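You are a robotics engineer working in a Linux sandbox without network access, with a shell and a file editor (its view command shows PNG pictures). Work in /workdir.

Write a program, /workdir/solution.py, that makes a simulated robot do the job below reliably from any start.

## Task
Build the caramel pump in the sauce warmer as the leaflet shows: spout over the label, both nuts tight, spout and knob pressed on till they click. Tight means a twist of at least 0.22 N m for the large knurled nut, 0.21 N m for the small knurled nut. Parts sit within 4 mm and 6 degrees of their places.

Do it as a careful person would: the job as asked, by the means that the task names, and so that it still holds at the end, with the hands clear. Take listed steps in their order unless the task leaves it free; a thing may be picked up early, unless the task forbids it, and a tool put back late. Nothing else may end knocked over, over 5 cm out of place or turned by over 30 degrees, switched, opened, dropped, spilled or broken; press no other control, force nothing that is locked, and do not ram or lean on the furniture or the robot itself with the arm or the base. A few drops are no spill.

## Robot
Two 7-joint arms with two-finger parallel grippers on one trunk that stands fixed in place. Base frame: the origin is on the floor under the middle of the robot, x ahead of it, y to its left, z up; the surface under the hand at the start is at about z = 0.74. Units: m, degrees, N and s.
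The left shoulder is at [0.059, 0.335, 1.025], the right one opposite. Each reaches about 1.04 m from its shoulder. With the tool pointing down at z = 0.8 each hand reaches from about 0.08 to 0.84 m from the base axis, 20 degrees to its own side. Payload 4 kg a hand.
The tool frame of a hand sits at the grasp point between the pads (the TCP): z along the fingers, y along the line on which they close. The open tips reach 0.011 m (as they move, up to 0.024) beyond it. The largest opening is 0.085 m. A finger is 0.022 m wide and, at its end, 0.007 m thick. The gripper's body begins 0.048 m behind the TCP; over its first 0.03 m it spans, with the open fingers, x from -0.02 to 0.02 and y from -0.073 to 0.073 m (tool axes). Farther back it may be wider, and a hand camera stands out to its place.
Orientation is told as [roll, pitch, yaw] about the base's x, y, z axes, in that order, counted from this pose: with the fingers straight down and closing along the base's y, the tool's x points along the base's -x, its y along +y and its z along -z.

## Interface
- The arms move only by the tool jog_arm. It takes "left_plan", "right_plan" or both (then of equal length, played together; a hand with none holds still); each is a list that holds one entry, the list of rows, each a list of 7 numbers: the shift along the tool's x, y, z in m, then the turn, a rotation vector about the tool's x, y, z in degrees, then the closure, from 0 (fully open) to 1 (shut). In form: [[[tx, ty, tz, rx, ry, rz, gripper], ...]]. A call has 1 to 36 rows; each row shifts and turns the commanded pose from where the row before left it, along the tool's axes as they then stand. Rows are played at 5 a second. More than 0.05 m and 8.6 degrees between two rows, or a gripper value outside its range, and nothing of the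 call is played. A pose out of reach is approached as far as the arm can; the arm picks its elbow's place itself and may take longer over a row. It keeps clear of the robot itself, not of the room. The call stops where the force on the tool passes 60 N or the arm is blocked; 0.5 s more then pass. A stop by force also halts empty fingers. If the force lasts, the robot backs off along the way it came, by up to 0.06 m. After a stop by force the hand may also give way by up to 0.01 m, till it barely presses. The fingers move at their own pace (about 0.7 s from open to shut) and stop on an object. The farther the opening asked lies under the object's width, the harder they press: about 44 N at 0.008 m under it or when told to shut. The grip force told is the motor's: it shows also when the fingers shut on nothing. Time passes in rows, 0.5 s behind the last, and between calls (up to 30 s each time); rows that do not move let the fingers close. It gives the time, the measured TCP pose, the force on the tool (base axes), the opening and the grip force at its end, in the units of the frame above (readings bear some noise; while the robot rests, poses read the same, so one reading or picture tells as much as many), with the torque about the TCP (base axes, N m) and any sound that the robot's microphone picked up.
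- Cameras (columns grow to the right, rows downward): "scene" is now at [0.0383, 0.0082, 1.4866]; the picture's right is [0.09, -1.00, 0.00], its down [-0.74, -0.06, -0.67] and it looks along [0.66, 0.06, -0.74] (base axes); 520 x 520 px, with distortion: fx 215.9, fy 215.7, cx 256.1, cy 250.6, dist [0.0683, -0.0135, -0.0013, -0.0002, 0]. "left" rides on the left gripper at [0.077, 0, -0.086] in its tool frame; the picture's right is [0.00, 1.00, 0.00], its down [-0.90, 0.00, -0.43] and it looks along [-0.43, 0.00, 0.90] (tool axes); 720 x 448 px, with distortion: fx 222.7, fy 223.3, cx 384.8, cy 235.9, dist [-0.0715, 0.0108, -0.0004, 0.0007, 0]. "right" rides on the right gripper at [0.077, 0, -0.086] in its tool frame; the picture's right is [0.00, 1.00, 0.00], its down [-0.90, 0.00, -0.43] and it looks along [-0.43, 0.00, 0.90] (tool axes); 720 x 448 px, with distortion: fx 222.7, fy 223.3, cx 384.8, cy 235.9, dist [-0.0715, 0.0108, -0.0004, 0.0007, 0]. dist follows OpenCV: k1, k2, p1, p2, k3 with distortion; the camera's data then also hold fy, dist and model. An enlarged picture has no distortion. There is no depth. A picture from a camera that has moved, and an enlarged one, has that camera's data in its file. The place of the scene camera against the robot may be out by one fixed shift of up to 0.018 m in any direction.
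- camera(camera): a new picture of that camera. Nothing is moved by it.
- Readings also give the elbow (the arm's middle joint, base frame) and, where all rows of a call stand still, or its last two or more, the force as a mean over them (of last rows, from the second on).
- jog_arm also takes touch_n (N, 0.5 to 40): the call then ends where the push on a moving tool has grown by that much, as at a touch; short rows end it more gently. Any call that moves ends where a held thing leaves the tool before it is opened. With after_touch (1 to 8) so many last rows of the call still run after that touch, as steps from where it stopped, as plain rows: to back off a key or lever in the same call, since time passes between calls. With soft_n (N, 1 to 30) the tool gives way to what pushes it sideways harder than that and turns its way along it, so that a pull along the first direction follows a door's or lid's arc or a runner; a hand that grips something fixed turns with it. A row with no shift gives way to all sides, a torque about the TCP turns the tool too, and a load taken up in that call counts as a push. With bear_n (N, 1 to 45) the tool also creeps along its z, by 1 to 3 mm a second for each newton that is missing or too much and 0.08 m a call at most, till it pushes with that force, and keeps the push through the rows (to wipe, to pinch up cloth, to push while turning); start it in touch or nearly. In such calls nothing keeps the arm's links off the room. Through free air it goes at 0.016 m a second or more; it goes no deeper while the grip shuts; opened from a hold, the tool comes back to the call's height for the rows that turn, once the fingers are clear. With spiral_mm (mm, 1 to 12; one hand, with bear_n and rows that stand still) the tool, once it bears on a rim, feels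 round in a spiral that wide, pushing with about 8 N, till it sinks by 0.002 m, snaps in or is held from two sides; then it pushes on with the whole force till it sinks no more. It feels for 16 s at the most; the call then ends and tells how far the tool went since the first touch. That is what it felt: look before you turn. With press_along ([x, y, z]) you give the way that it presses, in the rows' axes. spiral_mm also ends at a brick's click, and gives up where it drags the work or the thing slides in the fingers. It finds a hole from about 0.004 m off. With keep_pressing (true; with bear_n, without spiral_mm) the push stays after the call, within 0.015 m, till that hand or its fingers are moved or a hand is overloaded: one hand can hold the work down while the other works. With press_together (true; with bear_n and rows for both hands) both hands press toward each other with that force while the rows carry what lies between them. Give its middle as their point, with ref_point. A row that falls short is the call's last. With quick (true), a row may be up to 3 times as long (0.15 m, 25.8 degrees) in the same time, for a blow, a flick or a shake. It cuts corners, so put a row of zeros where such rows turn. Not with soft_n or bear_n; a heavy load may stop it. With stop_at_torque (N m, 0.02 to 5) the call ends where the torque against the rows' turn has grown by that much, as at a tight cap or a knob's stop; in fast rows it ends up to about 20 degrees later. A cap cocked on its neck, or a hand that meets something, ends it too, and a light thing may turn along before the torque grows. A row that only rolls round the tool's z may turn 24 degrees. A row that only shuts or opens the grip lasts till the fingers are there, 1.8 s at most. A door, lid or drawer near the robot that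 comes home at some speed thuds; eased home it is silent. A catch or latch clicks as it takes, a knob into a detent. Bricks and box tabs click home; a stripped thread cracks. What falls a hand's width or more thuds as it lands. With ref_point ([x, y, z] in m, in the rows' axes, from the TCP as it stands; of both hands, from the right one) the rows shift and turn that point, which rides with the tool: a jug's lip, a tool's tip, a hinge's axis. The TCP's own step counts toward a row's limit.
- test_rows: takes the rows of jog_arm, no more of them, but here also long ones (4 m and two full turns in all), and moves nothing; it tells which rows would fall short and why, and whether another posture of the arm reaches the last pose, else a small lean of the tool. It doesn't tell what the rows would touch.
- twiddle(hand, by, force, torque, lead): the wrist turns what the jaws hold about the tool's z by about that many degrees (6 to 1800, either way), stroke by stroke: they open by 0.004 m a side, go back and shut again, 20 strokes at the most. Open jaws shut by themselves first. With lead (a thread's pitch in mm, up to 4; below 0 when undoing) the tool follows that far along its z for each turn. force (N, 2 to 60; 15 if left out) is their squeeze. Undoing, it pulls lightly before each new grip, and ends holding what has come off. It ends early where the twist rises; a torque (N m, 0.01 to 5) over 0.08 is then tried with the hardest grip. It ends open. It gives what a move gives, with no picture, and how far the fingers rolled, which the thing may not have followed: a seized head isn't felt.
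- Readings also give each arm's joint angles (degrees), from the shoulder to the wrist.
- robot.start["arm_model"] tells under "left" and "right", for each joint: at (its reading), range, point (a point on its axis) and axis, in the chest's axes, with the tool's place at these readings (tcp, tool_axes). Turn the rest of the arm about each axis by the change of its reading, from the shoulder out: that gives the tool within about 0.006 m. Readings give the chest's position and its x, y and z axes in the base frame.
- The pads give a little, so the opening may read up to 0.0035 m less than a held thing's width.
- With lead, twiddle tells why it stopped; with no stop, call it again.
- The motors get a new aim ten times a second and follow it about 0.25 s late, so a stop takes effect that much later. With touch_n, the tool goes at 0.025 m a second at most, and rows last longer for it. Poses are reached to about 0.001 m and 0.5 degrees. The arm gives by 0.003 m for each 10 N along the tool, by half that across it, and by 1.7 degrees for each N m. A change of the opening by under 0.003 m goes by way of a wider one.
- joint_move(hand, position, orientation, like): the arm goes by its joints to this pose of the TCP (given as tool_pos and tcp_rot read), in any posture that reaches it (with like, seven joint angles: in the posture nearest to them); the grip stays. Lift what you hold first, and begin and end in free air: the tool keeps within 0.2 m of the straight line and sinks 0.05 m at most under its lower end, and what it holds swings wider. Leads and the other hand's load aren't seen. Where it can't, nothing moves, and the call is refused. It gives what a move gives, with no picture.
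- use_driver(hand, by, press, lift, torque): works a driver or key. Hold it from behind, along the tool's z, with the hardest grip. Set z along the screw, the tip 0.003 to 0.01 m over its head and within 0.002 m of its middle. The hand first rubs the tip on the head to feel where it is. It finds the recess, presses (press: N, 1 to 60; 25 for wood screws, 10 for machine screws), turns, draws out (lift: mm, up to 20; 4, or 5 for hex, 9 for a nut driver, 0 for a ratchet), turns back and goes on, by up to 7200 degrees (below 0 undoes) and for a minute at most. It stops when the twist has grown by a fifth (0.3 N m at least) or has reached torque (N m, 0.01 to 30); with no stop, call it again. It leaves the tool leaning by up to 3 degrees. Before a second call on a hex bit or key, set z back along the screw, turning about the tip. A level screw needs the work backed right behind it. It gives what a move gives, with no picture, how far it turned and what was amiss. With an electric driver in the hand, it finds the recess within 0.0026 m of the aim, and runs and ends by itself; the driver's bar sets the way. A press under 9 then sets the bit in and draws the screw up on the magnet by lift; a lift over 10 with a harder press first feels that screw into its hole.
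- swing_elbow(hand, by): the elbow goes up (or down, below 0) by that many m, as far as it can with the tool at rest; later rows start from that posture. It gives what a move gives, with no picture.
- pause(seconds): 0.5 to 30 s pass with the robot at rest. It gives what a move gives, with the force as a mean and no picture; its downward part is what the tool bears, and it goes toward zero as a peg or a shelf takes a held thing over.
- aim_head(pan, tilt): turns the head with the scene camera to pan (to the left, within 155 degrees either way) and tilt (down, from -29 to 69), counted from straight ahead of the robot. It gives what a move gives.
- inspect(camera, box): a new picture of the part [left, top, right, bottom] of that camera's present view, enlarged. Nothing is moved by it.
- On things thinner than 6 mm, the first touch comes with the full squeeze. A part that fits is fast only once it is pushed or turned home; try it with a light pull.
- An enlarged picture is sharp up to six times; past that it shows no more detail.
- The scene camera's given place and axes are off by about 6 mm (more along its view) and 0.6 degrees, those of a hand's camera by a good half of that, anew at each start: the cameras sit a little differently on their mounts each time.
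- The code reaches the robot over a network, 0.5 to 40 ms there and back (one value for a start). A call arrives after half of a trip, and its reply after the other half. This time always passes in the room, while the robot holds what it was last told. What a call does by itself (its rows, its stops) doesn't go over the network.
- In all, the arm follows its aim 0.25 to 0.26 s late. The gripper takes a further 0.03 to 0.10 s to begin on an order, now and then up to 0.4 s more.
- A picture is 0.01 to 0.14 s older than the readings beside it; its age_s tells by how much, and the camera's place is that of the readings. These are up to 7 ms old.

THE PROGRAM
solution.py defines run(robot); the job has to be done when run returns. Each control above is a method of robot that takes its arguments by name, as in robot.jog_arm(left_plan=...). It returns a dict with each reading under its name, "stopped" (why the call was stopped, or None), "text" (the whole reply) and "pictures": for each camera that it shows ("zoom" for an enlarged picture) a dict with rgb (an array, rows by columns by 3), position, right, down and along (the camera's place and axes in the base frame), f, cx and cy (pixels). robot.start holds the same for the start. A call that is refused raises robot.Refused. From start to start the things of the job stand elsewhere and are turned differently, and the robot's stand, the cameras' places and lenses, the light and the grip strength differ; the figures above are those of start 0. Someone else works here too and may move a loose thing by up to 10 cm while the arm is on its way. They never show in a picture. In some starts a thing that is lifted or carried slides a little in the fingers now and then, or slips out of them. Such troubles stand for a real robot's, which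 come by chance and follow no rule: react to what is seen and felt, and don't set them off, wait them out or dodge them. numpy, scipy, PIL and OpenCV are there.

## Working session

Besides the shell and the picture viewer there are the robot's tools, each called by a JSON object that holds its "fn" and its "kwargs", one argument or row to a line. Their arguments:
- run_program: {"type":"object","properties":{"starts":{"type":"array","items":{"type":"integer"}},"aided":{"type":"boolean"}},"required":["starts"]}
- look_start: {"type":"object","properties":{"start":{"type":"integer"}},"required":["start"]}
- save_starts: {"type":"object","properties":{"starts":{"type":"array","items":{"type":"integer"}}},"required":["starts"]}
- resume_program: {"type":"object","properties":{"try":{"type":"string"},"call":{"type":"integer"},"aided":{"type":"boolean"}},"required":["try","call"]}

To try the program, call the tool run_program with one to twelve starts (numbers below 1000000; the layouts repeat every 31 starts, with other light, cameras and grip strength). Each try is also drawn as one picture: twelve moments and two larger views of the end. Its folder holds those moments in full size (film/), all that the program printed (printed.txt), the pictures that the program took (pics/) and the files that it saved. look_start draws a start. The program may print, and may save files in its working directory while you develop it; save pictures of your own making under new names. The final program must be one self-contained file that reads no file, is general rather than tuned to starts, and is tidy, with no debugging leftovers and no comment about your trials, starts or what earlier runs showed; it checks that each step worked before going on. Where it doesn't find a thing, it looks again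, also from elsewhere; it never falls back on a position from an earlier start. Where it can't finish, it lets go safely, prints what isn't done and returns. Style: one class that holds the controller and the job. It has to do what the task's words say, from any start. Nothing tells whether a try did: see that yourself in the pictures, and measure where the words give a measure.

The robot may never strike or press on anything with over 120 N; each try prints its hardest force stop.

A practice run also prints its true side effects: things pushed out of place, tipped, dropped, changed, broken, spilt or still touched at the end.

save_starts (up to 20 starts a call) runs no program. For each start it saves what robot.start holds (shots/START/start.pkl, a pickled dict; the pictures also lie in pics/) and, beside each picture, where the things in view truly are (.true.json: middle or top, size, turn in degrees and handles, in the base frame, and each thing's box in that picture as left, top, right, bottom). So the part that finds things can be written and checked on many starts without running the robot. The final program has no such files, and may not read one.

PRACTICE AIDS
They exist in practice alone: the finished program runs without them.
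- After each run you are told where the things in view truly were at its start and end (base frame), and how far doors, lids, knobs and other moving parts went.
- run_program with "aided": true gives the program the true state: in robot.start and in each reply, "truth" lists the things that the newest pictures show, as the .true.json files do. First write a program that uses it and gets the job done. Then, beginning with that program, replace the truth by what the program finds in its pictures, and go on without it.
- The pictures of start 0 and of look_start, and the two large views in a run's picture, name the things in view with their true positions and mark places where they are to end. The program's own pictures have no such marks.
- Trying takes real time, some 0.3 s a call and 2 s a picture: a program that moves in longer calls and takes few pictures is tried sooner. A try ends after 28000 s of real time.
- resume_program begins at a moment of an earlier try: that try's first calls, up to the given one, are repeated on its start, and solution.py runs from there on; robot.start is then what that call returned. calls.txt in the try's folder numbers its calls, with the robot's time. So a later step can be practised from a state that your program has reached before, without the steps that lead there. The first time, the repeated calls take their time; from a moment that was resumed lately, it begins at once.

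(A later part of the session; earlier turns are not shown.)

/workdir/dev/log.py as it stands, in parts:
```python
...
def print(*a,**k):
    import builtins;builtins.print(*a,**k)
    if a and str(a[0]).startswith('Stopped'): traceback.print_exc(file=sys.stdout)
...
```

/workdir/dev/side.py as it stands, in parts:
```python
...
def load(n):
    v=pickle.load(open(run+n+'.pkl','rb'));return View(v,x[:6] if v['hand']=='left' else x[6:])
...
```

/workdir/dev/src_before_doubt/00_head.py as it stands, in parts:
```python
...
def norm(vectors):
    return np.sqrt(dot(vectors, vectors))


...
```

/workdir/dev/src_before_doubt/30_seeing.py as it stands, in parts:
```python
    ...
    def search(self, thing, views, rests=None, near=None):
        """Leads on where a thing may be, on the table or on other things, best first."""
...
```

View /workdir/v/s36.png

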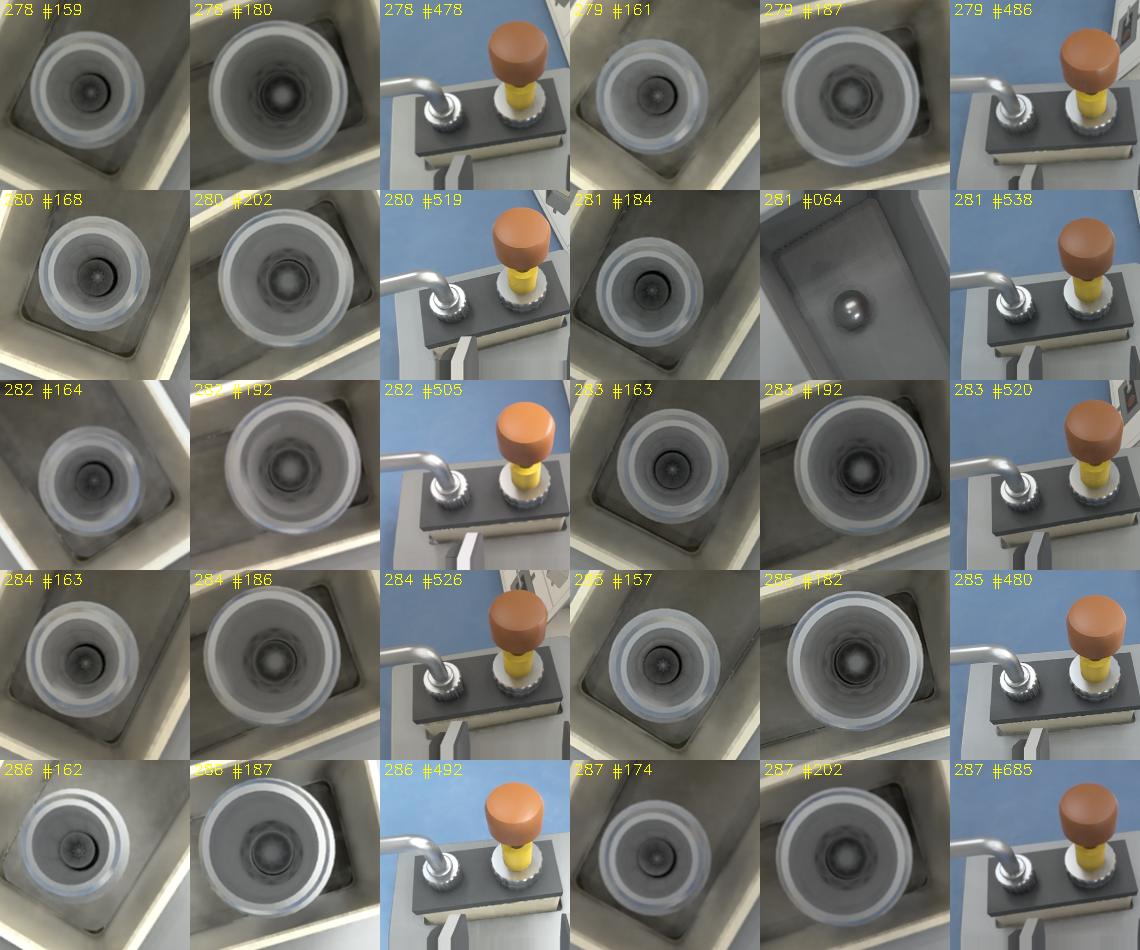

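{"fn": "run_program", "kwargs": {
  "starts": [288,289,290,291,292,293,294,295,296,297,298]
}}

```text
start 288: the program ran to its end; ended at 1028 s after 468 calls; force stops 0; side effects: none; picture: runs/037_start288/film.png
truly, at the start (base frame, m): sauce well middle [0.38, -0.149, 0.787], turned 136.0 degrees; pump body middle [0.626, 0.102, 0.796], turned -135.0 degrees; large valve ball middle [0.461, -0.249, 0.749], turned 60.0 degrees; small valve ball middle [0.352, -0.545, 0.746], turned -41.0 degrees; pump spring middle [0.626, -0.313, 0.767], turned -175.0 degrees; pump plunger middle [0.762, -0.176, 0.784], turned 89.0 degrees; pump cover middle [0.437, 0.173, 0.745], turned 55.0 degrees; portion collar middle [0.766, -0.391, 0.746], turned -31.0 degrees; portion collar middle [0.734, -0.438, 0.746], turned -86.0 degrees; large knurled nut middle [0.709, -0.309, 0.749], turned -99.0 degrees; small knurled nut middle [0.445, -0.309, 0.749], turned 96.0 degrees; pump spout middle [0.603, -0.406, 0.749], turned 125.0 degrees; brown pump knob middle [0.82, -0.485, 0.752], turned 50.0 degrees; drying board middle [0.525, -0.425, 0.753], turned -90.0 degrees; leaflet middle [0.865, 0.074, 0.873], turned -97.0 degrees
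truly, at the end (base frame, m): sauce well middle [0.61, -0.161, 0.799], turned 90.0 degrees; pump body middle [0.61, -0.161, 0.812], turned -89.0 degrees; large valve ball middle [0.637, -0.161, 0.775], turned -131.0 degrees; small valve ball middle [0.574, -0.163, 0.772], turned -19.0 degrees; pump spring middle [0.639, -0.16, 0.813], turned -166.0 degrees; pump plunger middle [0.638, -0.16, 0.885], turned 107.0 degrees; pump cover middle [0.611, -0.161, 0.852], turned -88.0 degrees; portion collar middle [0.638, -0.161, 0.881], turned -8.0 degrees; portion collar middle [0.638, -0.161, 0.893], turned -41.0 degrees; large knurled nut middle [0.638, -0.16, 0.866], turned -91.0 degrees; small knurled nut middle [0.574, -0.161, 0.866], turned 83.0 degrees; pump spout middle [0.534, -0.161, 0.888], turned -91.0 degrees; brown pump knob middle [0.638, -0.16, 0.93], turned 81.0 degrees; red tape gun middle [0.418, 0.794, 0.769], turned -70.0 degrees; drying board middle [0.525, -0.425, 0.753], turned -90.0 degrees; shipping label middle [0.605, 0.85, 0.815], turned -90.0 degrees
The spout slipped out of the fingers.
The spout slipped out of the fingers.
The pump is built.

start 289: the program ran to its end; ended at 986 s after 468 calls; force stops 0; side effects: none; picture: runs/037_start289/film.png
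truly, at the start (base frame, m): sauce well middle [0.6, 0.053, 0.787], turned -106.0 degrees; pump body middle [0.429, 0.098, 0.796], turned -97.0 degrees; large valve ball middle [0.674, -0.266, 0.749], turned 139.0 degrees; small valve ball middle [0.516, -0.113, 0.746], turned 36.0 degrees; pump spring middle [0.45, -0.382, 0.767], turned -126.0 degrees; pump plunger middle [0.456, -0.262, 0.784], turned 13.0 degrees; pump cover middle [0.579, 0.315, 0.745], turned 44.0 degrees; portion collar middle [0.791, -0.498, 0.746], turned -158.0 degrees; portion collar middle [0.837, -0.245, 0.746], turned -112.0 degrees; large knurled nut middle [0.729, -0.488, 0.749], turned -164.0 degrees; small knurled nut middle [0.926, -0.222, 0.749], turned -152.0 degrees; pump spout middle [0.756, -0.272, 0.749], turned 170.0 degrees; brown pump knob middle [0.661, -0.351, 0.752], turned -99.0 degrees; drying board middle [0.575, -0.375, 0.753], turned -90.0 degrees; leaflet middle [0.838, 0.157, 0.873], turned -101.0 degrees
truly, at the end (base frame, m): sauce well middle [0.66, -0.11, 0.799], turned -91.0 degrees; pump body middle [0.659, -0.11, 0.812], turned -91.0 degrees; large valve ball middle [0.687, -0.11, 0.775], turned -174.0 degrees; small valve ball middle [0.623, -0.109, 0.772], turned 60.0 degrees; pump spring middle [0.688, -0.11, 0.813], turned -87.0 degrees; pump plunger middle [0.688, -0.111, 0.885], turned 69.0 degrees; pump cover middle [0.66, -0.109, 0.852], turned -91.0 degrees; portion collar middle [0.687, -0.11, 0.881], turned -146.0 degrees; portion collar middle [0.688, -0.11, 0.893], turned -159.0 degrees; large knurled nut middle [0.687, -0.11, 0.866], turned -151.0 degrees; small knurled nut middle [0.623, -0.109, 0.866], turned 177.0 degrees;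 pump spout middle [0.584, -0.109, 0.888], turned -90.0 degrees; brown pump knob middle [0.688, -0.111, 0.93], turned -82.0 degrees; red tape gun middle [0.468, 0.844, 0.769], turned -70.0 degrees; drying board middle [0.575, -0.375, 0.753], turned -90.0 degrees
The second collar is no longer seen where it was.
The pump is built.

start 290: the program ran to its end; ended at 1147 s after 528 calls; force stops 0; side effects: none; picture: runs/037_start290/film.png
truly, at the start (base frame, m): sauce well middle [0.6, 0.066, 0.787], turned 99.0 degrees; pump body middle [0.541, 0.188, 0.796], turned 13.0 degrees; large valve ball middle [0.799, -0.44, 0.749], turned 163.0 degrees; small valve ball middle [0.451, -0.033, 0.746], turned 123.0 degrees; pump spring middle [0.833, -0.233, 0.767], turned 127.0 degrees; pump plunger middle [0.667, -0.36, 0.784], turned -140.0 degrees; pump cover middle [0.515, 0.357, 0.745], turned -96.0 degrees; portion collar middle [0.578, -0.154, 0.746], turned -60.0 degrees; portion collar middle [0.487, -0.401, 0.746], turned -159.0 degrees; large knurled nut middle [0.431, -0.26, 0.749], turned 124.0 degrees; small knurled nut middle [0.679, -0.432, 0.749], turned 117.0 degrees; pump spout middle [0.848, -0.389, 0.749], turned -59.0 degrees; brown pump knob middle [0.732, -0.231, 0.752], turned 94.0 degrees; drying board middle [0.575, -0.325, 0.753], turned -90.0 degrees
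truly, at the end (base frame, m): sauce well middle [0.659, -0.06, 0.799], turned 89.0 degrees; pump body middle [0.659, -0.059, 0.812], turned -91.0 degrees; large valve ball middle [0.687, -0.059, 0.775], turned 153.0 degrees; small valve ball middle [0.623, -0.058, 0.772], turned 76.0 degrees; pump spring middle [0.686, -0.059, 0.813], turned 159.0 degrees; pump plunger middle [0.687, -0.059, 0.885], turned -111.0 degrees; pump cover middle [0.658, -0.059, 0.852], turned -91.0 degrees; portion collar middle [0.687, -0.059, 0.881], turned -101.0 degrees; portion collar middle [0.687, -0.058, 0.893], turned 174.0 degrees; large knurled nut middle [0.687, -0.059, 0.866], turned 4.0 degrees; small knurled nut middle [0.623, -0.058, 0.866], turned 116.0 degrees; pump spout middle [0.583, -0.058, 0.888], turned -90.0 degrees; brown pump knob middle [0.687, -0.059, 0.93], turned 109.0 degrees; red tape gun middle [0.467, 0.895, 0.769], turned -70.0 degrees; drying board middle [0.575, -0.325, 0.753], turned -90.0 degrees
The body did not go in.
The body did not go in.
The body did not go in.
The body did not go in.
The body did not go in.
The pump is built.

start 291: the program ran to its end; ended at 994 s after 476 calls; force stops 0; side effects: none; picture: runs/037_start291/film.png
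truly, at the start (base frame, m): sauce well middle [0.439, 0.171, 0.787], turned -140.0 degrees; pump body middle [0.684, 0.209, 0.796], turned 5.0 degrees; large valve ball middle [0.45, 0.051, 0.749], turned -127.0 degrees; small valve ball middle [0.608, -0.07, 0.746], turned -153.0 degrees; pump spring middle [0.508, -0.122, 0.775], turned -128.0 degrees; pump plunger middle [0.423, -0.138, 0.784], turned -9.0 degrees; pump cover middle [0.528, 0.326, 0.745], turned 86.0 degrees; portion collar middle [0.784, -0.083, 0.746], turned -49.0 degrees; portion collar middle [0.661, -0.157, 0.746], turned -132.0 degrees; large knurled nut middle [0.641, -0.088, 0.749], turned 61.0 degrees; small knurled nut middle [0.519, -0.046, 0.749], turned -167.0 degrees; pump spout middle [0.458, -0.455, 0.749], turned 24.0 degrees; brown pump knob middle [0.754, -0.344, 0.752], turned -177.0 degrees; drying board middle [0.536, -0.226, 0.753], turned -90.0 degrees
truly, at the end (base frame, m): sauce well middle [0.611, 0.04, 0.799], turned -91.0 degrees; pump body middle [0.611, 0.04, 0.812], turned -92.0 degrees; large valve ball middle [0.639, 0.039, 0.775], turned 168.0 degrees; small valve ball middle [0.575, 0.042, 0.772], turned -143.0 degrees; pump spring middle [0.639, 0.039, 0.813], turned -158.0 degrees; pump plunger middle [0.64, 0.039, 0.885], turned -55.0 degrees; pump cover middle [0.612, 0.041, 0.852], turned -92.0 degrees; portion collar middle [0.64, 0.039, 0.893], turned -43.0 degrees; portion collar middle [0.639, 0.039, 0.881], turned -112.0 degrees; large knurled nut middle [0.639, 0.039, 0.866], turned 93.0 degrees; small knurled nut middle [0.575, 0.041, 0.866], turned -128.0 degrees; pump spout middle [0.536, 0.041, 0.888], turned -90.0 degrees; brown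 pump knob middle [0.64, 0.039, 0.93], turned -148.0 degrees
The cover is no longer seen where it was.
The spout slipped out of the fingers.
The pump is built.

start 292: the program ran to its end; ended at 1084 s after 498 calls; force stops 0; side effects: none; picture: runs/037_start292/film.png
truly, at the start (base frame, m): sauce well middle [0.636, 0.262, 0.787], turned 89.0 degrees; pump body middle [0.462, 0.196, 0.796], turned -158.0 degrees; large valve ball middle [0.475, 0.002, 0.749], turned -122.0 degrees; small valve ball middle [0.589, -0.272, 0.746], turned 162.0 degrees; pump spring middle [0.57, -0.022, 0.767], turned -65.0 degrees; pump plunger middle [0.48, -0.163, 0.792], turned -95.0 degrees; pump cover middle [0.56, 0.465, 0.745], turned -143.0 degrees; portion collar middle [0.531, 0.06, 0.746], turned -67.0 degrees; portion collar middle [0.45, 0.022, 0.746], turned 89.0 degrees; large knurled nut middle [0.793, -0.07, 0.749], turned -13.0 degrees; small knurled nut middle [0.782, 0.044, 0.749], turned 56.0 degrees; pump spout middle [0.869, -0.224, 0.749], turned 34.0 degrees; brown pump knob middle [0.706, 0.027, 0.752], turned 123.0 degrees; drying board middle [0.462, -0.147, 0.753], turned -80.0 degrees; leaflet middle [0.855, 0.357, 0.873], turned -95.0 degrees
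truly, at the end (base frame, m): sauce well middle [0.609, 0.14, 0.799], turned 89.0 degrees; pump body middle [0.609, 0.14, 0.812], turned -92.0 degrees; large valve ball middle [0.637, 0.14, 0.775], turned -105.0 degrees; small valve ball middle [0.573, 0.142, 0.772], turned -109.0 degrees; pump spring middle [0.638, 0.14, 0.813], turned -55.0 degrees; pump plunger middle [0.637, 0.139, 0.885], turned -68.0 degrees; pump cover middle [0.609, 0.14, 0.852], turned -91.0 degrees; portion collar middle [0.637, 0.14, 0.893], turned -55.0 degrees; portion collar middle [0.637, 0.139, 0.881], turned 47.0 degrees; large knurled nut middle [0.637, 0.14, 0.866], turned 7.0 degrees; small knurled nut middle [0.573, 0.142, 0.866], turned 41.0 degrees; pump spout middle [0.533, 0.141, 0.888], turned -90.0 degrees; brown pump knob middle [0.637, 0.139, 0.93], turned -162.0 degrees; green pop mould middle [0.567, -0.805, 0.79], turned -90.0 degrees; orange pop mould middle [0.567, -0.865, 0.79], turned -90.0 degrees; pink pop mould middle [0.653, -0.805, 0.79], turned -90.0 degrees
The cover slipped out of the fingers.
The knob slipped out of the fingers.
The pump is built.

start 293: the program ran to its end; ended at 1576 s after 702 calls; force stops 0; side effects: none; picture: runs/037_start293/film.png
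truly, at the start (base frame, m): sauce well middle [0.394, -0.076, 0.787], turned -118.0 degrees; pump body middle [0.665, 0.231, 0.796], turned 166.0 degrees; large valve ball middle [0.657, -0.069, 0.761], turned 60.0 degrees; small valve ball middle [0.589, -0.231, 0.746], turned -99.0 degrees; pump spring middle [0.816, -0.297, 0.767], turned -176.0 degrees; pump plunger middle [0.789, -0.218, 0.784], turned -174.0 degrees; pump cover middle [0.487, 0.367, 0.745], turned -50.0 degrees; portion collar middle [0.429, -0.228, 0.746], turned -82.0 degrees; portion collar middle [0.753, -0.408, 0.746], turned -132.0 degrees; large knurled nut middle [0.859, -0.095, 0.749], turned -150.0 degrees; small knurled nut middle [0.593, -0.529, 0.749], turned -34.0 degrees; pump spout middle [0.692, -0.204, 0.749], turned -148.0 degrees; brown pump knob middle [0.641, -0.372, 0.752], turned 34.0 degrees; drying board middle [0.525, -0.325, 0.753], turned -90.0 degrees
truly, at the end (base frame, m): sauce well middle [0.61, -0.06, 0.799], turned -89.0 degrees; pump body middle [0.611, -0.06, 0.812], turned -88.0 degrees; large valve ball middle [0.638, -0.058, 0.775], turned 148.0 degrees; small valve ball middle [0.574, -0.061, 0.772], turned -78.0 degrees; pump spring middle [0.638, -0.058, 0.813], turned -145.0 degrees; pump plunger middle [0.639, -0.058, 0.885], turned -144.0 degrees; pump cover middle [0.61, -0.059, 0.852], turned -88.0 degrees; portion collar middle [0.639, -0.058, 0.881], turned -85.0 degrees; portion collar middle [0.639, -0.058, 0.893], turned -57.0 degrees; large knurled nut middle [0.639, -0.059, 0.866], turned -144.0 degrees; small knurled nut middle [0.575, -0.061, 0.866], turned 2.0 degrees; pump spout middle [0.535, -0.061, 0.888], turned -89.0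 degrees; brown pump knob middle [0.639, -0.058, 0.93], turned 63.0 degrees; red tape gun middle [0.417, 0.895, 0.769], turned -70.0 degrees; drying board middle [0.525, -0.325, 0.753], turned -90.0 degrees
The large ball cannot be taken where it lies.
The body did not go in.
The body did not go in.
The body did not go in.
The body did not go in.
The body did not go in.
The body did not go in.
The body did not go in.
The body did not go in.
The body did not go in.
The body did not go in.
The body did not go in.
The body did not go in.
The body did not go in.
The body did not go in.
The body did not go in.
The pump is built.

start 294: the program ran to its end; ended at 1012 s after 449 calls; force stops 0; side effects: none; picture: runs/037_start294/film.png
truly, at the start (base frame, m): sauce well middle [0.457, 0.215, 0.787], turned 42.0 degrees; pump body middle [0.644, 0.184, 0.796], turned -85.0 degrees; large valve ball middle [0.695, 0.122, 0.749], turned -118.0 degrees; small valve ball middle [0.833, -0.368, 0.746], turned 12.0 degrees; pump spring middle [0.722, -0.059, 0.767], turned 133.0 degrees; pump plunger middle [0.708, -0.278, 0.784], turned 93.0 degrees; pump cover middle [0.593, 0.394, 0.745], turned 138.0 degrees; portion collar middle [0.764, -0.285, 0.746], turned -95.0 degrees; portion collar middle [0.601, -0.281, 0.746], turned -10.0 degrees; large knurled nut middle [0.465, -0.008, 0.749], turned -100.0 degrees; small knurled nut middle [0.8, -0.071, 0.749], turned 137.0 degrees; pump spout middle [0.473, -0.288, 0.751], turned 178.0 degrees; brown pump knob middle [0.705, -0.207, 0.752], turned 144.0 degrees; drying board middle [0.424, -0.201, 0.753], turned -94.0 degrees; leaflet middle [0.883, 0.229, 0.873], turned -92.0 degrees
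truly, at the end (base frame, m): sauce well middle [0.61, 0.04, 0.799], turned 89.0 degrees; pump body middle [0.61, 0.041, 0.812], turned -90.0 degrees; large valve ball middle [0.638, 0.042, 0.775], turned -47.0 degrees; small valve ball middle [0.574, 0.04, 0.772], turned 65.0 degrees; pump spring middle [0.638, 0.041, 0.813], turned 104.0 degrees; pump plunger middle [0.638, 0.041, 0.885], turned 114.0 degrees; pump cover middle [0.61, 0.041, 0.852], turned -89.0 degrees; portion collar middle [0.638, 0.041, 0.893], turned -58.0 degrees; portion collar middle [0.638, 0.041, 0.881], turned 15.0 degrees; large knurled nut middle [0.638, 0.041, 0.866], turned -132.0 degrees; small knurled nut middle [0.574, 0.041, 0.866], turned 156.0 degrees; pump spout middle [0.534, 0.041, 0.888], turned -90.0 degrees; brown pump knob middle [0.638, 0.041, 0.93], turned 160.0 degrees
The pump is built.

start 295: the program ran to its end; ended at 969 s after 449 calls; force stops 0; side effects: none; picture: runs/037_start295/film.png
truly, at the start (base frame, m): sauce well middle [0.475, 0.1, 0.787], turned -73.0 degrees; pump body middle [0.655, 0.12, 0.796], turned -107.0 degrees; large valve ball middle [0.449, -0.113, 0.749], turned -91.0 degrees; small valve ball middle [0.705, -0.204, 0.746], turned 103.0 degrees; pump spring middle [0.598, -0.425, 0.767], turned -107.0 degrees; pump plunger middle [0.542, -0.511, 0.784], turned -34.0 degrees; pump cover middle [0.522, 0.392, 0.745], turned 162.0 degrees; portion collar middle [0.731, -0.155, 0.746], turned 154.0 degrees; portion collar middle [0.729, 0.013, 0.746], turned 91.0 degrees; large knurled nut middle [0.354, -0.095, 0.749], turned 123.0 degrees; small knurled nut middle [0.418, -0.102, 0.749], turned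 105.0 degrees; pump spout middle [0.753, -0.331, 0.749], turned 100.0 degrees; brown pump knob middle [0.616, -0.358, 0.752], turned 8.0 degrees; drying board middle [0.525, -0.325, 0.753], turned -90.0 degrees
truly, at the end (base frame, m): sauce well middle [0.61, -0.06, 0.799], turned -90.0 degrees; pump body middle [0.609, -0.06, 0.812], turned -90.0 degrees; large valve ball middle [0.637, -0.059, 0.775], turned -64.0 degrees; small valve ball middle [0.573, -0.061, 0.772], turned 135.0 degrees; pump spring middle [0.637, -0.06, 0.813], turned -79.0 degrees; pump plunger middle [0.637, -0.059, 0.885], turned 10.0 degrees; pump cover middle [0.609, -0.059, 0.852], turned -90.0 degrees; portion collar middle [0.638, -0.06, 0.881], turned 175.0 degrees; portion collar middle [0.637, -0.059, 0.893], turned 169.0 degrees; large knurled nut middle [0.637, -0.06, 0.866], turned 97.0 degrees; small knurled nut middle [0.573, -0.06, 0.866], turned 90.0 degrees; pump spout middle [0.533, -0.06, 0.888], turned -90.0 degrees; brown pump knob middle [0.637, -0.059, 0.93], turned 36.0 degrees; red tape gun middle [0.417, 0.895, 0.769], turned -70.0 degrees; drying board middle [0.525, -0.325, 0.753], turned -90.0 degrees
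The pump is built.

start 296: the program ran to its end; ended at 951 s after 436 calls; force stops 0; side effects: none; picture: runs/037_start296/film.png
truly, at the start (base frame, m): sauce well middle [0.668, 0.076, 0.787], turned -18.0 degrees; pump body middle [0.615, 0.228, 0.796], turned 98.0 degrees; large valve ball middle [0.783, -0.303, 0.749], turned 96.0 degrees; pump spring middle [0.641, -0.287, 0.767], turned -8.0 degrees; pump plunger middle [0.694, -0.256, 0.784], turned 150.0 degrees; pump cover middle [0.408, 0.003, 0.745], turned -62.0 degrees; portion collar middle [0.756, -0.2, 0.746], turned 162.0 degrees; portion collar middle [0.832, -0.326, 0.746], turned 157.0 degrees; large knurled nut middle [0.492, -0.186, 0.749], turned 90.0 degrees; small knurled nut middle [0.388, -0.154, 0.749], turned 69.0 degrees; pump spout middle [0.657, -0.585, 0.749], turned 112.0 degrees; brown pump knob middle [0.848, -0.42, 0.752], turned 88.0 degrees; drying board middle [0.525, -0.375, 0.753], turned -90.0 degrees
truly, at the end (base frame, m): sauce well middle [0.61, -0.11, 0.799], turned -91.0 degrees; pump body middle [0.609, -0.11, 0.812], turned -92.0 degrees; large valve ball middle [0.637, -0.11, 0.775], turned 132.0 degrees; pump spring middle [0.637, -0.111, 0.813], turned 18.0 degrees; pump plunger middle [0.637, -0.11, 0.885], turned 164.0 degrees; pump cover middle [0.609, -0.109, 0.852], turned -92.0 degrees; portion collar middle [0.637, -0.11, 0.881], turned 154.0 degrees; portion collar middle [0.637, -0.11, 0.893], turned -160.0 degrees; large knurled nut middle [0.637, -0.111, 0.866], turned 22.0 degrees; small knurled nut middle [0.573, -0.108, 0.866], turned 40.0 degrees; pump spout middle [0.533, -0.108, 0.888], turned -90.0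 degrees; brown pump knob middle [0.637, -0.11, 0.93], turned 103.0 degrees; red tape gun middle [0.417, 0.845, 0.769], turned -70.0 degrees; drying board middle [0.525, -0.375, 0.753], turned -90.0 degrees
The second collar slipped out of the fingers.
The pump is built.

start 297: the program ran to its end; ended at 967 s after 458 calls; force stops 0; side effects: none; picture: runs/037_start297/film.png
truly, at the start (base frame, m): sauce well middle [0.538, 0.155, 0.787], turned -93.0 degrees; pump body middle [0.701, 0.213, 0.796], turned -64.0 degrees; large valve ball middle [0.526, 0.08, 0.749], turned 99.0 degrees; small valve ball middle [0.447, 0.01, 0.746], turned 156.0 degrees; pump spring middle [0.487, -0.438, 0.767], turned 13.0 degrees; pump plunger middle [0.456, -0.145, 0.784], turned 176.0 degrees; pump cover middle [0.5, 0.286, 0.745], turned 29.0 degrees; portion collar middle [0.69, -0.414, 0.746], turned 89.0 degrees; portion collar middle [0.703, -0.215, 0.746], turned 146.0 degrees; large knurled nut middle [0.467, -0.303, 0.749], turned 9.0 degrees; small knurled nut middle [0.873, -0.299, 0.749], turned -50.0 degrees; pump spout middle [0.741, -0.436, 0.749], turned 122.0 degrees; brown pump knob middle [0.786, -0.183, 0.752], turned 97.0 degrees; drying board middle [0.575, -0.275, 0.753], turned -90.0 degrees
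truly, at the end (base frame, m): sauce well middle [0.661, -0.01, 0.799], turned -90.0 degrees; pump body middle [0.661, -0.01, 0.812], turned -89.0 degrees; large valve ball middle [0.689, -0.009, 0.775], turned -51.0 degrees; small valve ball middle [0.625, -0.012, 0.772], turned 174.0 degrees; pump spring middle [0.688, -0.011, 0.813], turned 96.0 degrees; pump plunger middle [0.689, -0.01, 0.885], turned -136.0 degrees; pump cover middle [0.661, -0.01, 0.852], turned -89.0 degrees; portion collar middle [0.689, -0.011, 0.893], turned 134.0 degrees; portion collar middle [0.689, -0.01, 0.881], turned 142.0 degrees; large knurled nut middle [0.689, -0.01, 0.866], turned 108.0 degrees; small knurled nut middle [0.625, -0.011, 0.866], turned -31.0 degrees; pump spout middle [0.586, -0.011, 0.888], turned -90.0 degrees; brown pump knob middle [0.689, -0.01, 0.93], turned 110.0 degrees
The second collar is no longer seen where it was.
The pump is built.

start 298: the program ran to its end; ended at 986 s after 458 calls; force stops 0; side effects: none; picture: runs/037_start298/film.png
truly, at the start (base frame, m): sauce well middle [0.704, 0.107, 0.787], turned 46.0 degrees; pump body middle [0.551, 0.129, 0.796], turned -85.0 degrees; large valve ball middle [0.642, -0.388, 0.749], turned -66.0 degrees; small valve ball middle [0.601, -0.302, 0.754], turned -117.0 degrees; pump spring middle [0.494, -0.294, 0.752], turned -91.0 degrees; pump plunger middle [0.442, -0.2, 0.784], turned 132.0 degrees; pump cover middle [0.65, 0.31, 0.745], turned 134.0 degrees; portion collar middle [0.767, -0.381, 0.746], turned 68.0 degrees; portion collar middle [0.42, -0.136, 0.746], turned 69.0 degrees; large knurled nut middle [0.469, -0.022, 0.749], turned -109.0 degrees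; small knurled nut middle [0.403, -0.306, 0.749], turned 175.0 degrees; pump spout middle [0.878, -0.267, 0.749], turned -129.0 degrees; brown pump knob middle [0.693, -0.244, 0.752], turned -140.0 degrees; drying board middle [0.568, -0.323, 0.753], turned -89.0 degrees
truly, at the end (base frame, m): sauce well middle [0.66, -0.06, 0.799], turned 89.0 degrees; pump body middle [0.66, -0.06, 0.812], turned -92.0 degrees; large valve ball middle [0.687, -0.061, 0.775], turned 15.0 degrees; small valve ball middle [0.624, -0.058, 0.772], turned -93.0 degrees; pump spring middle [0.687, -0.06, 0.813], turned -13.0 degrees; pump plunger middle [0.688, -0.061, 0.885], turned 83.0 degrees; pump cover middle [0.66, -0.06, 0.852], turned -92.0 degrees; portion collar middle [0.688, -0.061, 0.893], turned 103.0 degrees; portion collar middle [0.688, -0.061, 0.881], turned -1.0 degrees; large knurled nut middle [0.688, -0.061, 0.866], turned -165.0 degrees; small knurled nut middle [0.624, -0.058, 0.866], turned 179.0 degrees; pump spout middle [0.584, -0.058, 0.888], turned -90.0 degrees; brown pump knob middle [0.688, -0.061, 0.93], turned -124.0 degrees; red tape gun middle [0.467, 0.895, 0.769], turned -70.0 degrees; drying board middle [0.568, -0.323, 0.753], turned -89.0 degrees
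The small nut is no longer seen where it was.
The pump is built.
```

```bash
cd /workdir; for r in 290 293; do echo == $r; python - <<E
import json,glob
for f in sorted(glob.glob('runs/037_start$r/pics/*_zoom.json'))[:60]:
    n=int(f.split('/')[-1][:3])
    if 60<n<(200 if $r==290 else 430):
        j=json.load(open(f));print(n,j['position'],j['along'])
E
done
```

```text
== 290
64 [0.8428, -0.3923, 0.961] [-0.2287, 0.0186, -0.9734]
67 [0.7831, -0.4803, 0.9319] [0.1647, 0.2291, -0.9594]
69 [0.8006, -0.4409, 0.9261] [-0.2276, 0.0304, -0.9733]
72 [0.4523, -0.031, 0.9192] [-0.181, -0.145, -0.9728]
74 [0.6012, 0.0641, 1.0049] [-0.1869, -0.1424, -0.972]
76 [0.6775, 0.0788, 0.9499] [-0.4181, -0.0711, -0.9056]
102 [0.6599, -0.0583, 1.0425] [-0.2159, -0.0912, -0.9722]
104 [0.6358, -0.1891, 0.9938] [0.0783, 0.4393, -0.895]
110 [0.5436, 0.1878, 1.0176] [-0.219, 0.0638, -0.9736]
113 [0.406, 0.1843, 0.9243] [0.8018, 0.1993, -0.5633]
189 [0.5427, 0.1903, 1.0133] [-0.2247, 0.0681, -0.972]
191 [0.59, 0.202, 1.0131] [-0.2258, 0.0595, -0.9724]
193 [0.5796, 0.2283, 1.0011] [0.0731, 0.0198, -0.9971]
== 293
63 [0.6104, 0.0764, 0.9577] [-0.0002, -0.4187, -0.9081]
67 [0.5898, -0.2306, 0.9261] [-0.2315, -0.0468, -0.9717]
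70 [0.6572, -0.0712, 0.9748] [-0.2165, -0.0977, -0.9714]
72 [0.6554, -0.0698, 0.9791] [-0.2164, -0.0971, -0.9715]
86 [0.6236, -0.0697, 0.9778] [-0.1934, 0.1314, -0.9723]
88 [0.6434, -0.0673, 0.9768] [-0.1936, 0.1275, -0.9728]
92 [0.5984, 0.0138, 0.8956] [0.2939, -0.4302, -0.8536]
109 [0.3922, -0.0732, 1.0079] [-0.1852, -0.1407, -0.9726]
112 [0.4602, -0.1103, 0.9513] [-0.3828, 0.1973, -0.9026]
134 [0.608, -0.0584, 1.038] [-0.2108, -0.1073, -0.9717]
136 [0.5882, -0.1922, 0.9885] [0.0677, 0.4391, -0.8959]
140 [0.6611, 0.2294, 1.0167] [-0.2307, 0.0364, -0.9724]
144 [0.5075, 0.2403, 0.8834] [0.9141, -0.2218, -0.3395]
225 [0.6612, 0.2266, 1.0173] [-0.2287, 0.0378, -0.9728]
227 [0.7597, 0.1768, 0.957] [-0.6337, 0.1518, -0.7585]
302 [0.662, 0.2325, 1.0156] [-0.2327, 0.0319, -0.9721]
305 [0.6113, 0.2153, 0.9944] [0.3236, -0.0795, -0.9429]
371 [0.6622, 0.2303, 1.014] [-0.2306, 0.0352, -0.9725]
373 [0.7065, 0.2217, 1.0138] [-0.2306, 0.0355, -0.9724]
375 [0.667, 0.326, 0.9849] [0.098, -0.2711, -0.9576]
378 [0.7806, 0.1881, 0.9737] [-0.4329, 0.0321, -0.9008]
392 [0.5038, 0.1737, 1.0153] [-0.2215, 0.072, -0.9725]
395 [0.5777, 0.2113, 0.9744] [-0.3034, -0.3235, -0.8963]
415 [0.6095, -0.0584, 1.0475] [-0.2085, -0.1038, -0.9725]
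417 [0.5897, -0.1906, 0.9993] [0.0667, 0.4407, -0.8952]
419 [0.5877, -0.2324, 0.918] [-0.2312, -0.0487, -0.9717]
421 [0.6616, -0.2099, 0.877] [-0.4177, -0.1108, -0.9018]
```

```bash
cd /workdir; python - <<E
import cv2,numpy as np
L=[('293',n) for n in (134,144,227,305,378,395)]+[('290',n) for n in (102,113,193)]
ims=[]
for r,n in L:
    im=cv2.resize(cv2.imread(f'runs/037_start{r}/pics/{n:03d}_zoom.png'),(480,300));cv2.putText(im,f'{r} #{n}',(5,20),0,.7,(0,255,255),2);ims.append(im)
cv2.imwrite('v/b.png',np.vstack([np.hstack(ims[i:i+3]) for i in (0,3,6)]))
E
ls runs/037_start293/film; sed -n 125,200p runs/037_start293/calls.txt | tr '\n' ';'
```

```text
00_0s.png
01_37s.png
02_98s.png
03_161s.png
04_232s.png
05_337s.png
06_530s.png
07_738s.png
08_919s.png
09_1076s.png
10_1385s.png
11_1576s.png
125 274.5 s jog_arm;126 275.9 s jog_arm;127 283.7 s jog_arm;128 286.8 s jog_arm;129 288.0 s jog_arm;130 288.9 s jog_arm;131 289.9 s jog_arm;132 290.8 s jog_arm;133 291.8 s jog_arm;134 292.7 s jog_arm;135 293.6 s jog_arm;136 294.6 s jog_arm;137 300.7 s jog_arm;138 306.9 s jog_arm;139 308.0 s jog_arm;140 309.0 s jog_arm;141 309.9 s jog_arm;142 310.9 s jog_arm;143 311.8 s jog_arm;144 312.7 s jog_arm;145 313.7 s jog_arm;146 319.8 s jog_arm;147 325.8 s jog_arm;148 331.7 s jog_arm;149 333.5 s jog_arm;150 334.4 s jog_arm;151 335.4 s jog_arm;152 336.3 s jog_arm;153 337.2 s jog_arm;154 338.2 s jog_arm;155 339.1 s jog_arm;156 340.1 s jog_arm;157 341.0 s jog_arm;158 347.2 s jog_arm;159 352.9 s jog_arm;160 358.6 s jog_arm;161 360.4 s jog_arm;162 361.3 s jog_arm;163 362.3 s jog_arm;164 363.2 s jog_arm;165 364.2 s jog_arm;166 370.3 s jog_arm;167 376.1 s jog_arm;168 381.8 s jog_arm;169 383.5 s jog_arm;170 384.5 s jog_arm;171 385.4 s jog_arm;172 386.4 s jog_arm;173 387.3 s jog_arm;174 388.3 s jog_arm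;175 389.2 s jog_arm;176 390.1 s jog_arm;177 396.3 s jog_arm;178 402.0 s jog_arm;179 407.8 s jog_arm;180 409.5 s jog_arm;181 417.3 s jog_arm;182 420.5 s jog_arm;183 421.8 s jog_arm;184 422.9 s jog_arm;185 423.9 s jog_arm;186 425.2 s jog_arm;187 432.2 s jog_arm;188 436.8 s jog_arm;189 436.8 s inspect;190 439.7 s jog_arm;191 439.7 s inspect;192 440.8 s jog_arm;193 441.7 s jog_arm;194 442.6 s jog_arm;195 443.6 s jog_arm;196 445.3 s jog_arm;197 446.3 s jog_arm;198 447.2 s jog_arm;199 448.2 s jog_arm;200 449.1 s jog_arm;
```

View /workdir/v/b.png

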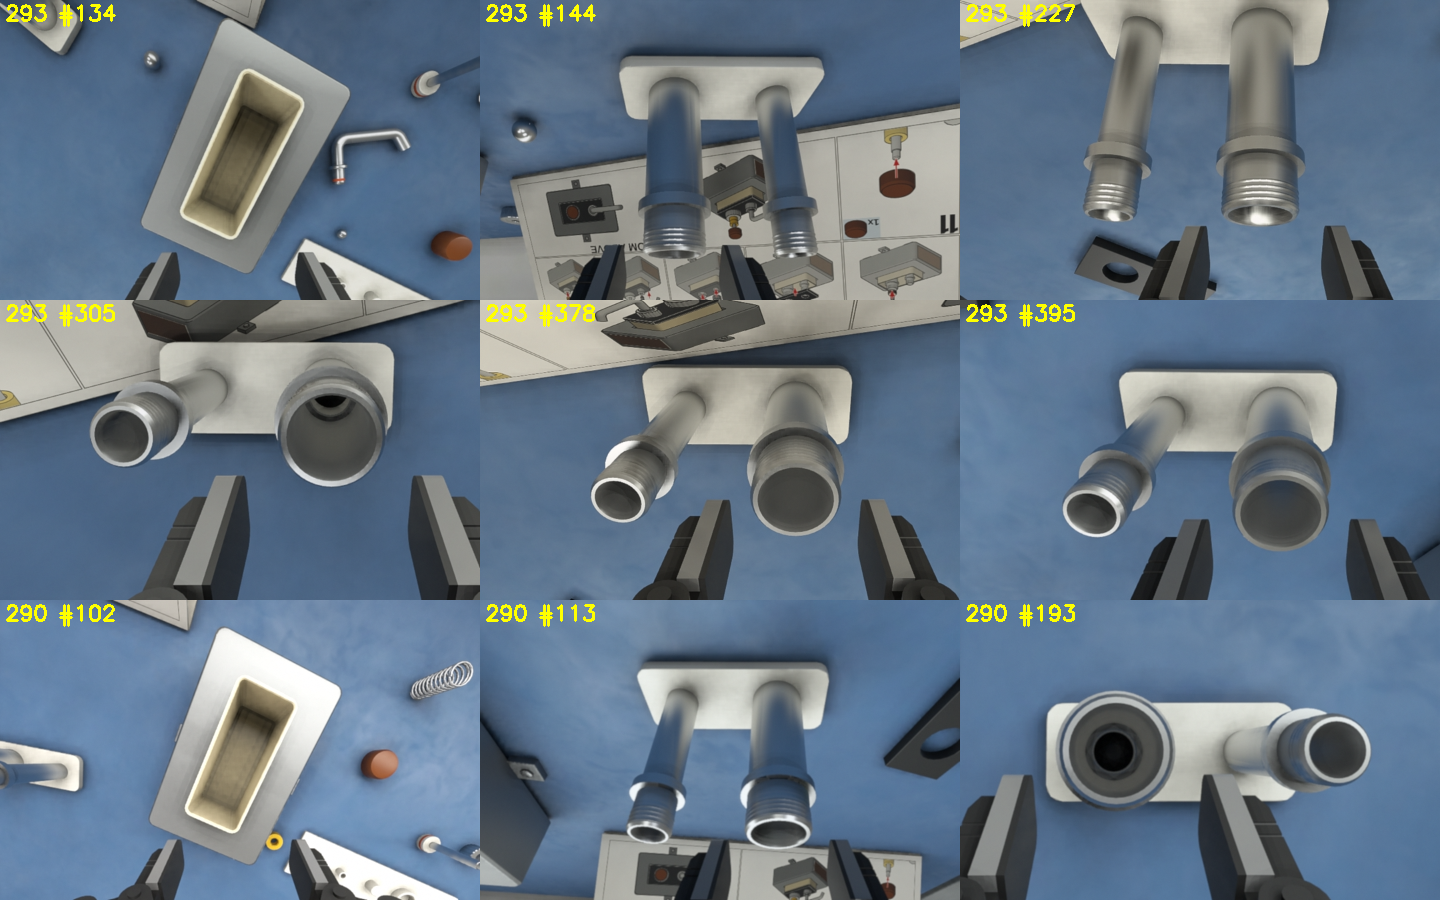

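```bash
cd /workdir; python - <<'E'
import glob,re,collections
T=collections.defaultdict(list)
for f in sorted(glob.glob('runs/0[23]*/log.txt')):
    if int(f[5:8])<27: continue
    cur=None
    for l in open(f):
        m=re.search(r'plan (.+?) (left|right) (final|relay) .*tilt (\d+)>(\d+) pad \[(.*?)\]',l)
        if m: cur=[m[1],m[3],int(m[5]),m[6].split()[-1],0];continue
        m=re.search(r'lower (.+?) (True|False) h-seat (\S+)',l)
        if m and cur and cur[0]==m[1]:
            if m[2]=='True': T[cur[0],int(round(cur[2]/10)*10),cur[3]].append(cur[4]);cur=None
            else:
                cur[4]+=1
                if cur[4]==5: T[cur[0],int(round(cur[2]/10)*10),cur[3]].append(5);cur=None
for k in sorted(T): print(k,len(T[k]),dict(collections.Counter(T[k])))
E
python - <<'E'
import json,numpy as np
for r,n in (('293',144),('293',227),('293',305),('293',378),('293',395),('290',113),('290',193)):
    j=json.load(open(f'/workdir/runs/037_start{r}/pics/{n:03d}_zoom.json'))
    z=.9*np.array(j['along'])-.43*np.array(j['down']);print(r,n,np.degrees(np.arccos(-z[2]/np.linalg.norm(z))).round())
E
```

```text
('body', 0, '104.') 38 {0: 37, 1: 1}
('body', 20, '104.') 68 {0: 45, 5: 22, 1: 1}
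('body', 30, '104.') 9 {0: 6, 5: 3}
('body', 40, '104.') 10 {5: 10}
('body', 60, '104.') 4 {5: 4}
('cover', 0, '5.') 45 {0: 42, 1: 2, 3: 1}
('cover', 10, '5.') 28 {0: 27, 1: 1}
('cover', 20, '5.') 5 {0: 4, 2: 1}
('first collar', 0, '6.') 15 {0: 15}
('first collar', 10, '6.') 35 {0: 34, 1: 1}
('first collar', 20, '6.') 8 {0: 8}
('first collar', 40, '6.') 1 {0: 1}
('first collar', 80, '6.') 1 {0: 1}
('knob', 0, '12.') 11 {0: 11}
('knob', 10, '12.') 44 {0: 43, 4: 1}
('knob', 20, '12.') 3 {0: 3}
('knob', 30, '12.') 1 {0: 1}
('knob', 60, '12.') 1 {0: 1}
('large ball', 0, '9.') 17 {0: 17}
('large ball', 10, '9.') 60 {0: 60}
('large ball', 20, '9.') 5 {0: 5}
('large ball', 50, '9.') 2 {0: 2}
('large nut', 0, '9.') 21 {0: 19, 1: 2}
('large nut', 10, '9.') 68 {5: 30, 0: 35, 2: 2, 1: 1}
('large nut', 20, '9.') 8 {0: 4, 5: 4}
('large nut', 30, '9.') 3 {0: 3}
('large nut', 40, '9.') 1 {0: 1}
('large nut', 60, '9.') 1 {0: 1}
('plunger', 0, '66.') 13 {0: 13}
('plunger', 10, '66.') 45 {0: 45}
('plunger', 20, '66.') 2 {0: 2}
('plunger', 30, '66.') 4 {0: 4}
('plunger', 50, '46.') 9 {0: 8, 1: 1}
('plunger', 60, '46.') 1 {0: 1}
('plunger', 60, '66.') 2 {0: 2}
('plunger', 80, '46.') 1 {0: 1}
('plunger', 80, '66.') 1 {0: 1}
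('plunger', 90, '46.') 4 {0: 4}
('second collar', 0, '6.') 18 {0: 18}
('second collar', 10, '6.') 33 {0: 33}
('second collar', 20, '6.') 8 {0: 8}
('second collar', 30, '6.') 1 {0: 1}
('second collar', 40, '6.') 2 {0: 2}
('small ball', 0, '6.5') 68 {0: 68}
('small ball', 10, '6.5') 18 {0: 18}
('small ball', 20, '6.5') 4 {0: 4}
('small nut', 0, '9.') 55 {0: 55}
('small nut', 10, '9.') 13 {0: 12, 5: 1}
('small nut', 20, '9.') 6 {0: 6}
('small nut', 30, '9.') 2 {0: 2}
('spout', 90, '56.2') 62 {0: 61, 1: 1}
('spout', 100, '56.2') 2 {0: 2}
('spring', 0, '44.') 20 {0: 20}
('spring', 10, '44.') 35 {0: 33, 2: 1, 1: 1}
('spring', 20, '44.') 7 {0: 7}
('spring', 40, '44.') 4 {2: 1, 0: 2, 4: 1}
('spring', 50, '44.') 18 {0: 18}
('spring', 60, '44.') 1 {0: 1}
('well', 0, '84.') 75 {0: 74, 5: 1}
('well', 10, '84.') 20 {0: 20}
('well', 20, '84.') 3 {0: 3}
293 144 45.0
293 227 15.0
293 305 45.0
293 378 0.0
293 395 1.0
290 113 30.0
290 193 30.0
```

```bash
cd /workdir; python - <<'E'
import glob,re,collections
for part in ('body','large nut'):
  print(part);ok=collections.Counter()
  for f in sorted(glob.glob('runs/0[23]*/log.txt')):
    if int(f[5:8])<27: continue
    cur=None;out=[]
    for l in open(f):
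        m=re.search(r'plan (.+?) (left|right) (final|relay) .*tilt (\d+)>(\d+) pad \[(.*?)\]',l)
        if m: cur=[m[1],m[4],int(m[5]),[],0];continue
        m=re.search(r'lower (.+?) (True|False) h-seat (\S+)',l)
        if m and cur and cur[0]==m[1]==part:
            cur[3].append(round(float(m[3])))
            if m[2]=='True': out.append((cur[1],cur[2],cur[4]));cur=None
            else:
                cur[4]+=1
                if cur[4]==5: out.append((cur[1],cur[2],5,cur[3][0],cur[3][-1]));cur=None
    if any(o[2] for o in out): print(f[5:-8],out[:5],len(out))
    elif out: ok[round(out[0][1],-1)]+=1
  print(ok)
E
```

```text
body
029_start127 [('34', 60, 5, 60, 63), ('33', 60, 5, 88, 89), ('33', 60, 5, 62, 60), ('33', 60, 5, 94, 64)] 4
030_start154 [('15', 15, 5, 90, 90), ('15', 15, 5, 90, 90), ('45', 45, 5, 90, 90), ('15', 15, 5, 90, 90), ('15', 15, 5, 90, 89)] 15
030_start169 [('15', 15, 5, 90, 90), ('15', 15, 5, 90, 90), ('45', 45, 5, 90, 90), ('45', 45, 5, 90, 90), ('15', 15, 5, 90, 90)] 12
032_start222 [('30', 30, 5, 59, 60), ('30', 30, 0)] 2
033_start251 [('15', 15, 5, 89, 87), ('15', 15, 5, 88, 86), ('45', 45, 5, 87, 86), ('15', 15, 5, 88, 87), ('15', 15, 0)] 5
034_start259 [('30', 30, 5, 92, 92), ('30', 30, 5, 87, 86), ('15', 15, 0)] 3
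035_start270 [('0', 0, 1)] 1
035_start277 [('15', 15, 5, 88, 87), ('15', 15, 1)] 2
Counter({20: 43, 0: 37, 30: 5})
large nut
027_start11 [('10', 10, 5, 3, 6), ('10', 10, 0)] 2
030_start152 [('10', 10, 5, 5, 5), ('10', 10, 5, 5, 5), ('10', 10, 5, 5, 5), ('10', 10, 5, 5, 5), ('10', 10, 5, 5, 5)] 16
030_start177 [('10', 10, 5, 5, 5), ('10', 10, 5, 5, 65), ('10', 10, 5, 5, 65), ('10', 10, 5, 5, 65), ('10', 10, 5, 64, 64)] 16
032_start229 [('10', 10, 2)] 1
033_start253 [('10', 10, 2)] 1
033_start255 [('0', 0, 1)] 1
035_start268 [('10', 10, 1)] 1
035_start275 [('10', 10, 5, 65, 5), ('0', 0, 1)] 2
Counter({10: 34, 0: 19, 20: 4, 30: 3, 40: 1, 60: 1})
```

```bash
cd /workdir; cat runs/03[2-5]*/trace.txt | grep -o "'heard': '[^']*'" | sort | uniq -c; grep -h twiddle runs/033*/trace.txt | grep -o "'stopped': [^,]*\|wrist_torque': [^]]*\]" | sort | uniq -c | sort -rn | head -5; grep -h twiddle runs/033_start250/trace.txt | cut -c1-700 | head -2; grep -n "body" runs/033_start251/log.txt | head -50 | cut -c1-170
```

```text
     45 'heard': 'snap'
     56 'heard': 'thud'
      1 'heard': 'thud, thud, thud, thud'
     18 'stopped': None
     18 'stopped': 'the twist at the wrist rose to the torque asked for'
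      2 wrist_torque': [-0.02, -0.02, 0.0]
      2 wrist_torque': [-0.01, -0.02, -0.02]
      1 wrist_torque': [0.04, 0.0, 0.01]
(277, 'twiddle', 'tighten', {'hand': 'left', 'by': 1800, 'lead': 2.4, 'torque': 0.3}, {'stopped': None, 'time_s': 616.1, 'left_tool_pos': [0.6236, -0.0098, 0.8824], 'left_tcp_rot': [0.1, -0.6, -29.7], 'left_wrist_force': [-0.6, -0.4, 0.2], 'left_mean force': [-0.22, -0.1, -0.24], 'left_wrist_torque': [-0.04, -0.01, 0.01], 'left_opening': 0.046, 'left_finger_force': 0.0, 'left_joint angles': [19.5, 60.2, -36.3, 45.9, 31.6, 80.6, 164.6], 'left_elbow': [0.4046, 0.2173, 1.2343]})
(279, 'twiddle', 'tighten', {'hand': 'left', 'by': 1800, 'lead': 2.4, 'torque': 0.3}, {'stopped': 'the twist at the wrist rose to the torque asked for', 'time_s': 653.2, 'left_tool_pos': [0.6241, -0.01, 0.8864], 'left_tcp_rot': [0.0, 0.5, 128.5], 'left_wrist_force': [-0.3, 0.5, 0.4], 'left_mean force': [0.03, 0.16, 0.1], 'left_wrist_torque': [0.01, 0.01, 0.01], 'left_opening': 0.046, 'left_finger_force': 0.1, 'left_joint angles': [28.6, 56.2, -6.6, 45.7, 5.4, 77.8, 18.1], 'left_elbow': [0.3666, 0.1658, 1.2567]})
2:48 120s stock llet:85 dard:83 well:81 cver:83 body:89 knob:81 flar:87 slar:85 sout:49 pger:84 lnut:86 snut:75 sing:44 lall:46 sall:64
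14:86 235s ===== body cpu 69
15:88 240s study body True 0.92 v1 moved 1 -
16:88 240s plan body left final [610.7 -10.6 756. ] tilt 15>15 pad [ 28.   0. 104.] 1s
17:99 256s pick body True gap 31.3 
18:107 280s lower body False h-seat 88.6 [-0.8, 0.5, 3.6]
19:The body did not go in.
20:115 298s lower body False h-seat 88.5 [-0.1, 0.3, 4.6]
21:The body did not go in.
22:124 317s lower body False h-seat 88.5 [-0.5, 1.1, 4.0]
23:The body did not go in.
24:131 334s lower body False h-seat 87.7 [-1.0, 1.9, 3.7]
25:The body did not go in.
26:138 351s lower body False h-seat 87.3 [-0.3, 1.6, 3.7]
27:The body did not go in.
30:146 368s study body True 0.91 v1 moved 11 -
31:146 368s plan body left final [610.7 -10.6 756. ] tilt 15>15 pad [ 28.   0. 104.] 0s
32:155 383s pick body True gap 31.1 
33:161 405s lower body False h-seat 88.4 [-0.2, 1.7, 2.9]
34:The body did not go in.
35:169 423s lower body False h-seat 87.9 [-0.8, 1.2, 4.4]
36:The body did not go in.
37:177 441s lower body False h-seat 87.4 [-0.5, 1.8, 4.0]
38:The body did not go in.
39:186 460s lower body False h-seat 87.0 [-0.4, 1.9, 3.5]
40:The body did not go in.
41:198 487s lower body False h-seat 86.4 [-0.6, 1.5, 4.0]
42:The body did not go in.
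45:206 504s study body True 0.91 v1 moved 11 -
46:206 504s plan body left final [610.7 -10.6 756. ] tilt 45>45 pad [ 28.   0. 104.] 0s
47:216 521s pick body True gap 31.4 
48:229 556s lower body False h-seat 86.9 [-0.4, 1.5, 3.1]
49:The body did not go in.
50:239 581s lower body False h-seat 86.4 [-0.8, 1.6, 4.2]
51:The body did not go in.
52:248 605s lower body False h-seat 86.8 [0.3, 1.7, 2.9]
53:The body did not go in.
54:256 623s lower body False h-seat 87.0 [-0.2, 0.8, 3.4]
55:The body did not go in.
56:265 647s lower body False h-seat 85.9 [-0.8, 2.1, 3.2]
57:The body did not go in.
60:276 672s study body True 0.92 v1 moved 30 -
61:276 672s plan body left final [610.7 -10.6 756. ] tilt 15>15 pad [ 28.   0. 104.] 0s
62:286 686s pick body True gap 31.3 
63:291 707s lower body False h-seat 88.5 [-0.2, 1.4, 3.5]
64:The body did not go in.
65:298 724s lower body False h-seat 87.7 [-1.0, 1.6, 4.8]
66:The body did not go in.
67:309 744s lower body False h-seat 87.2 [-0.8, 0.9, 3.1]
68:The body did not go in.
```

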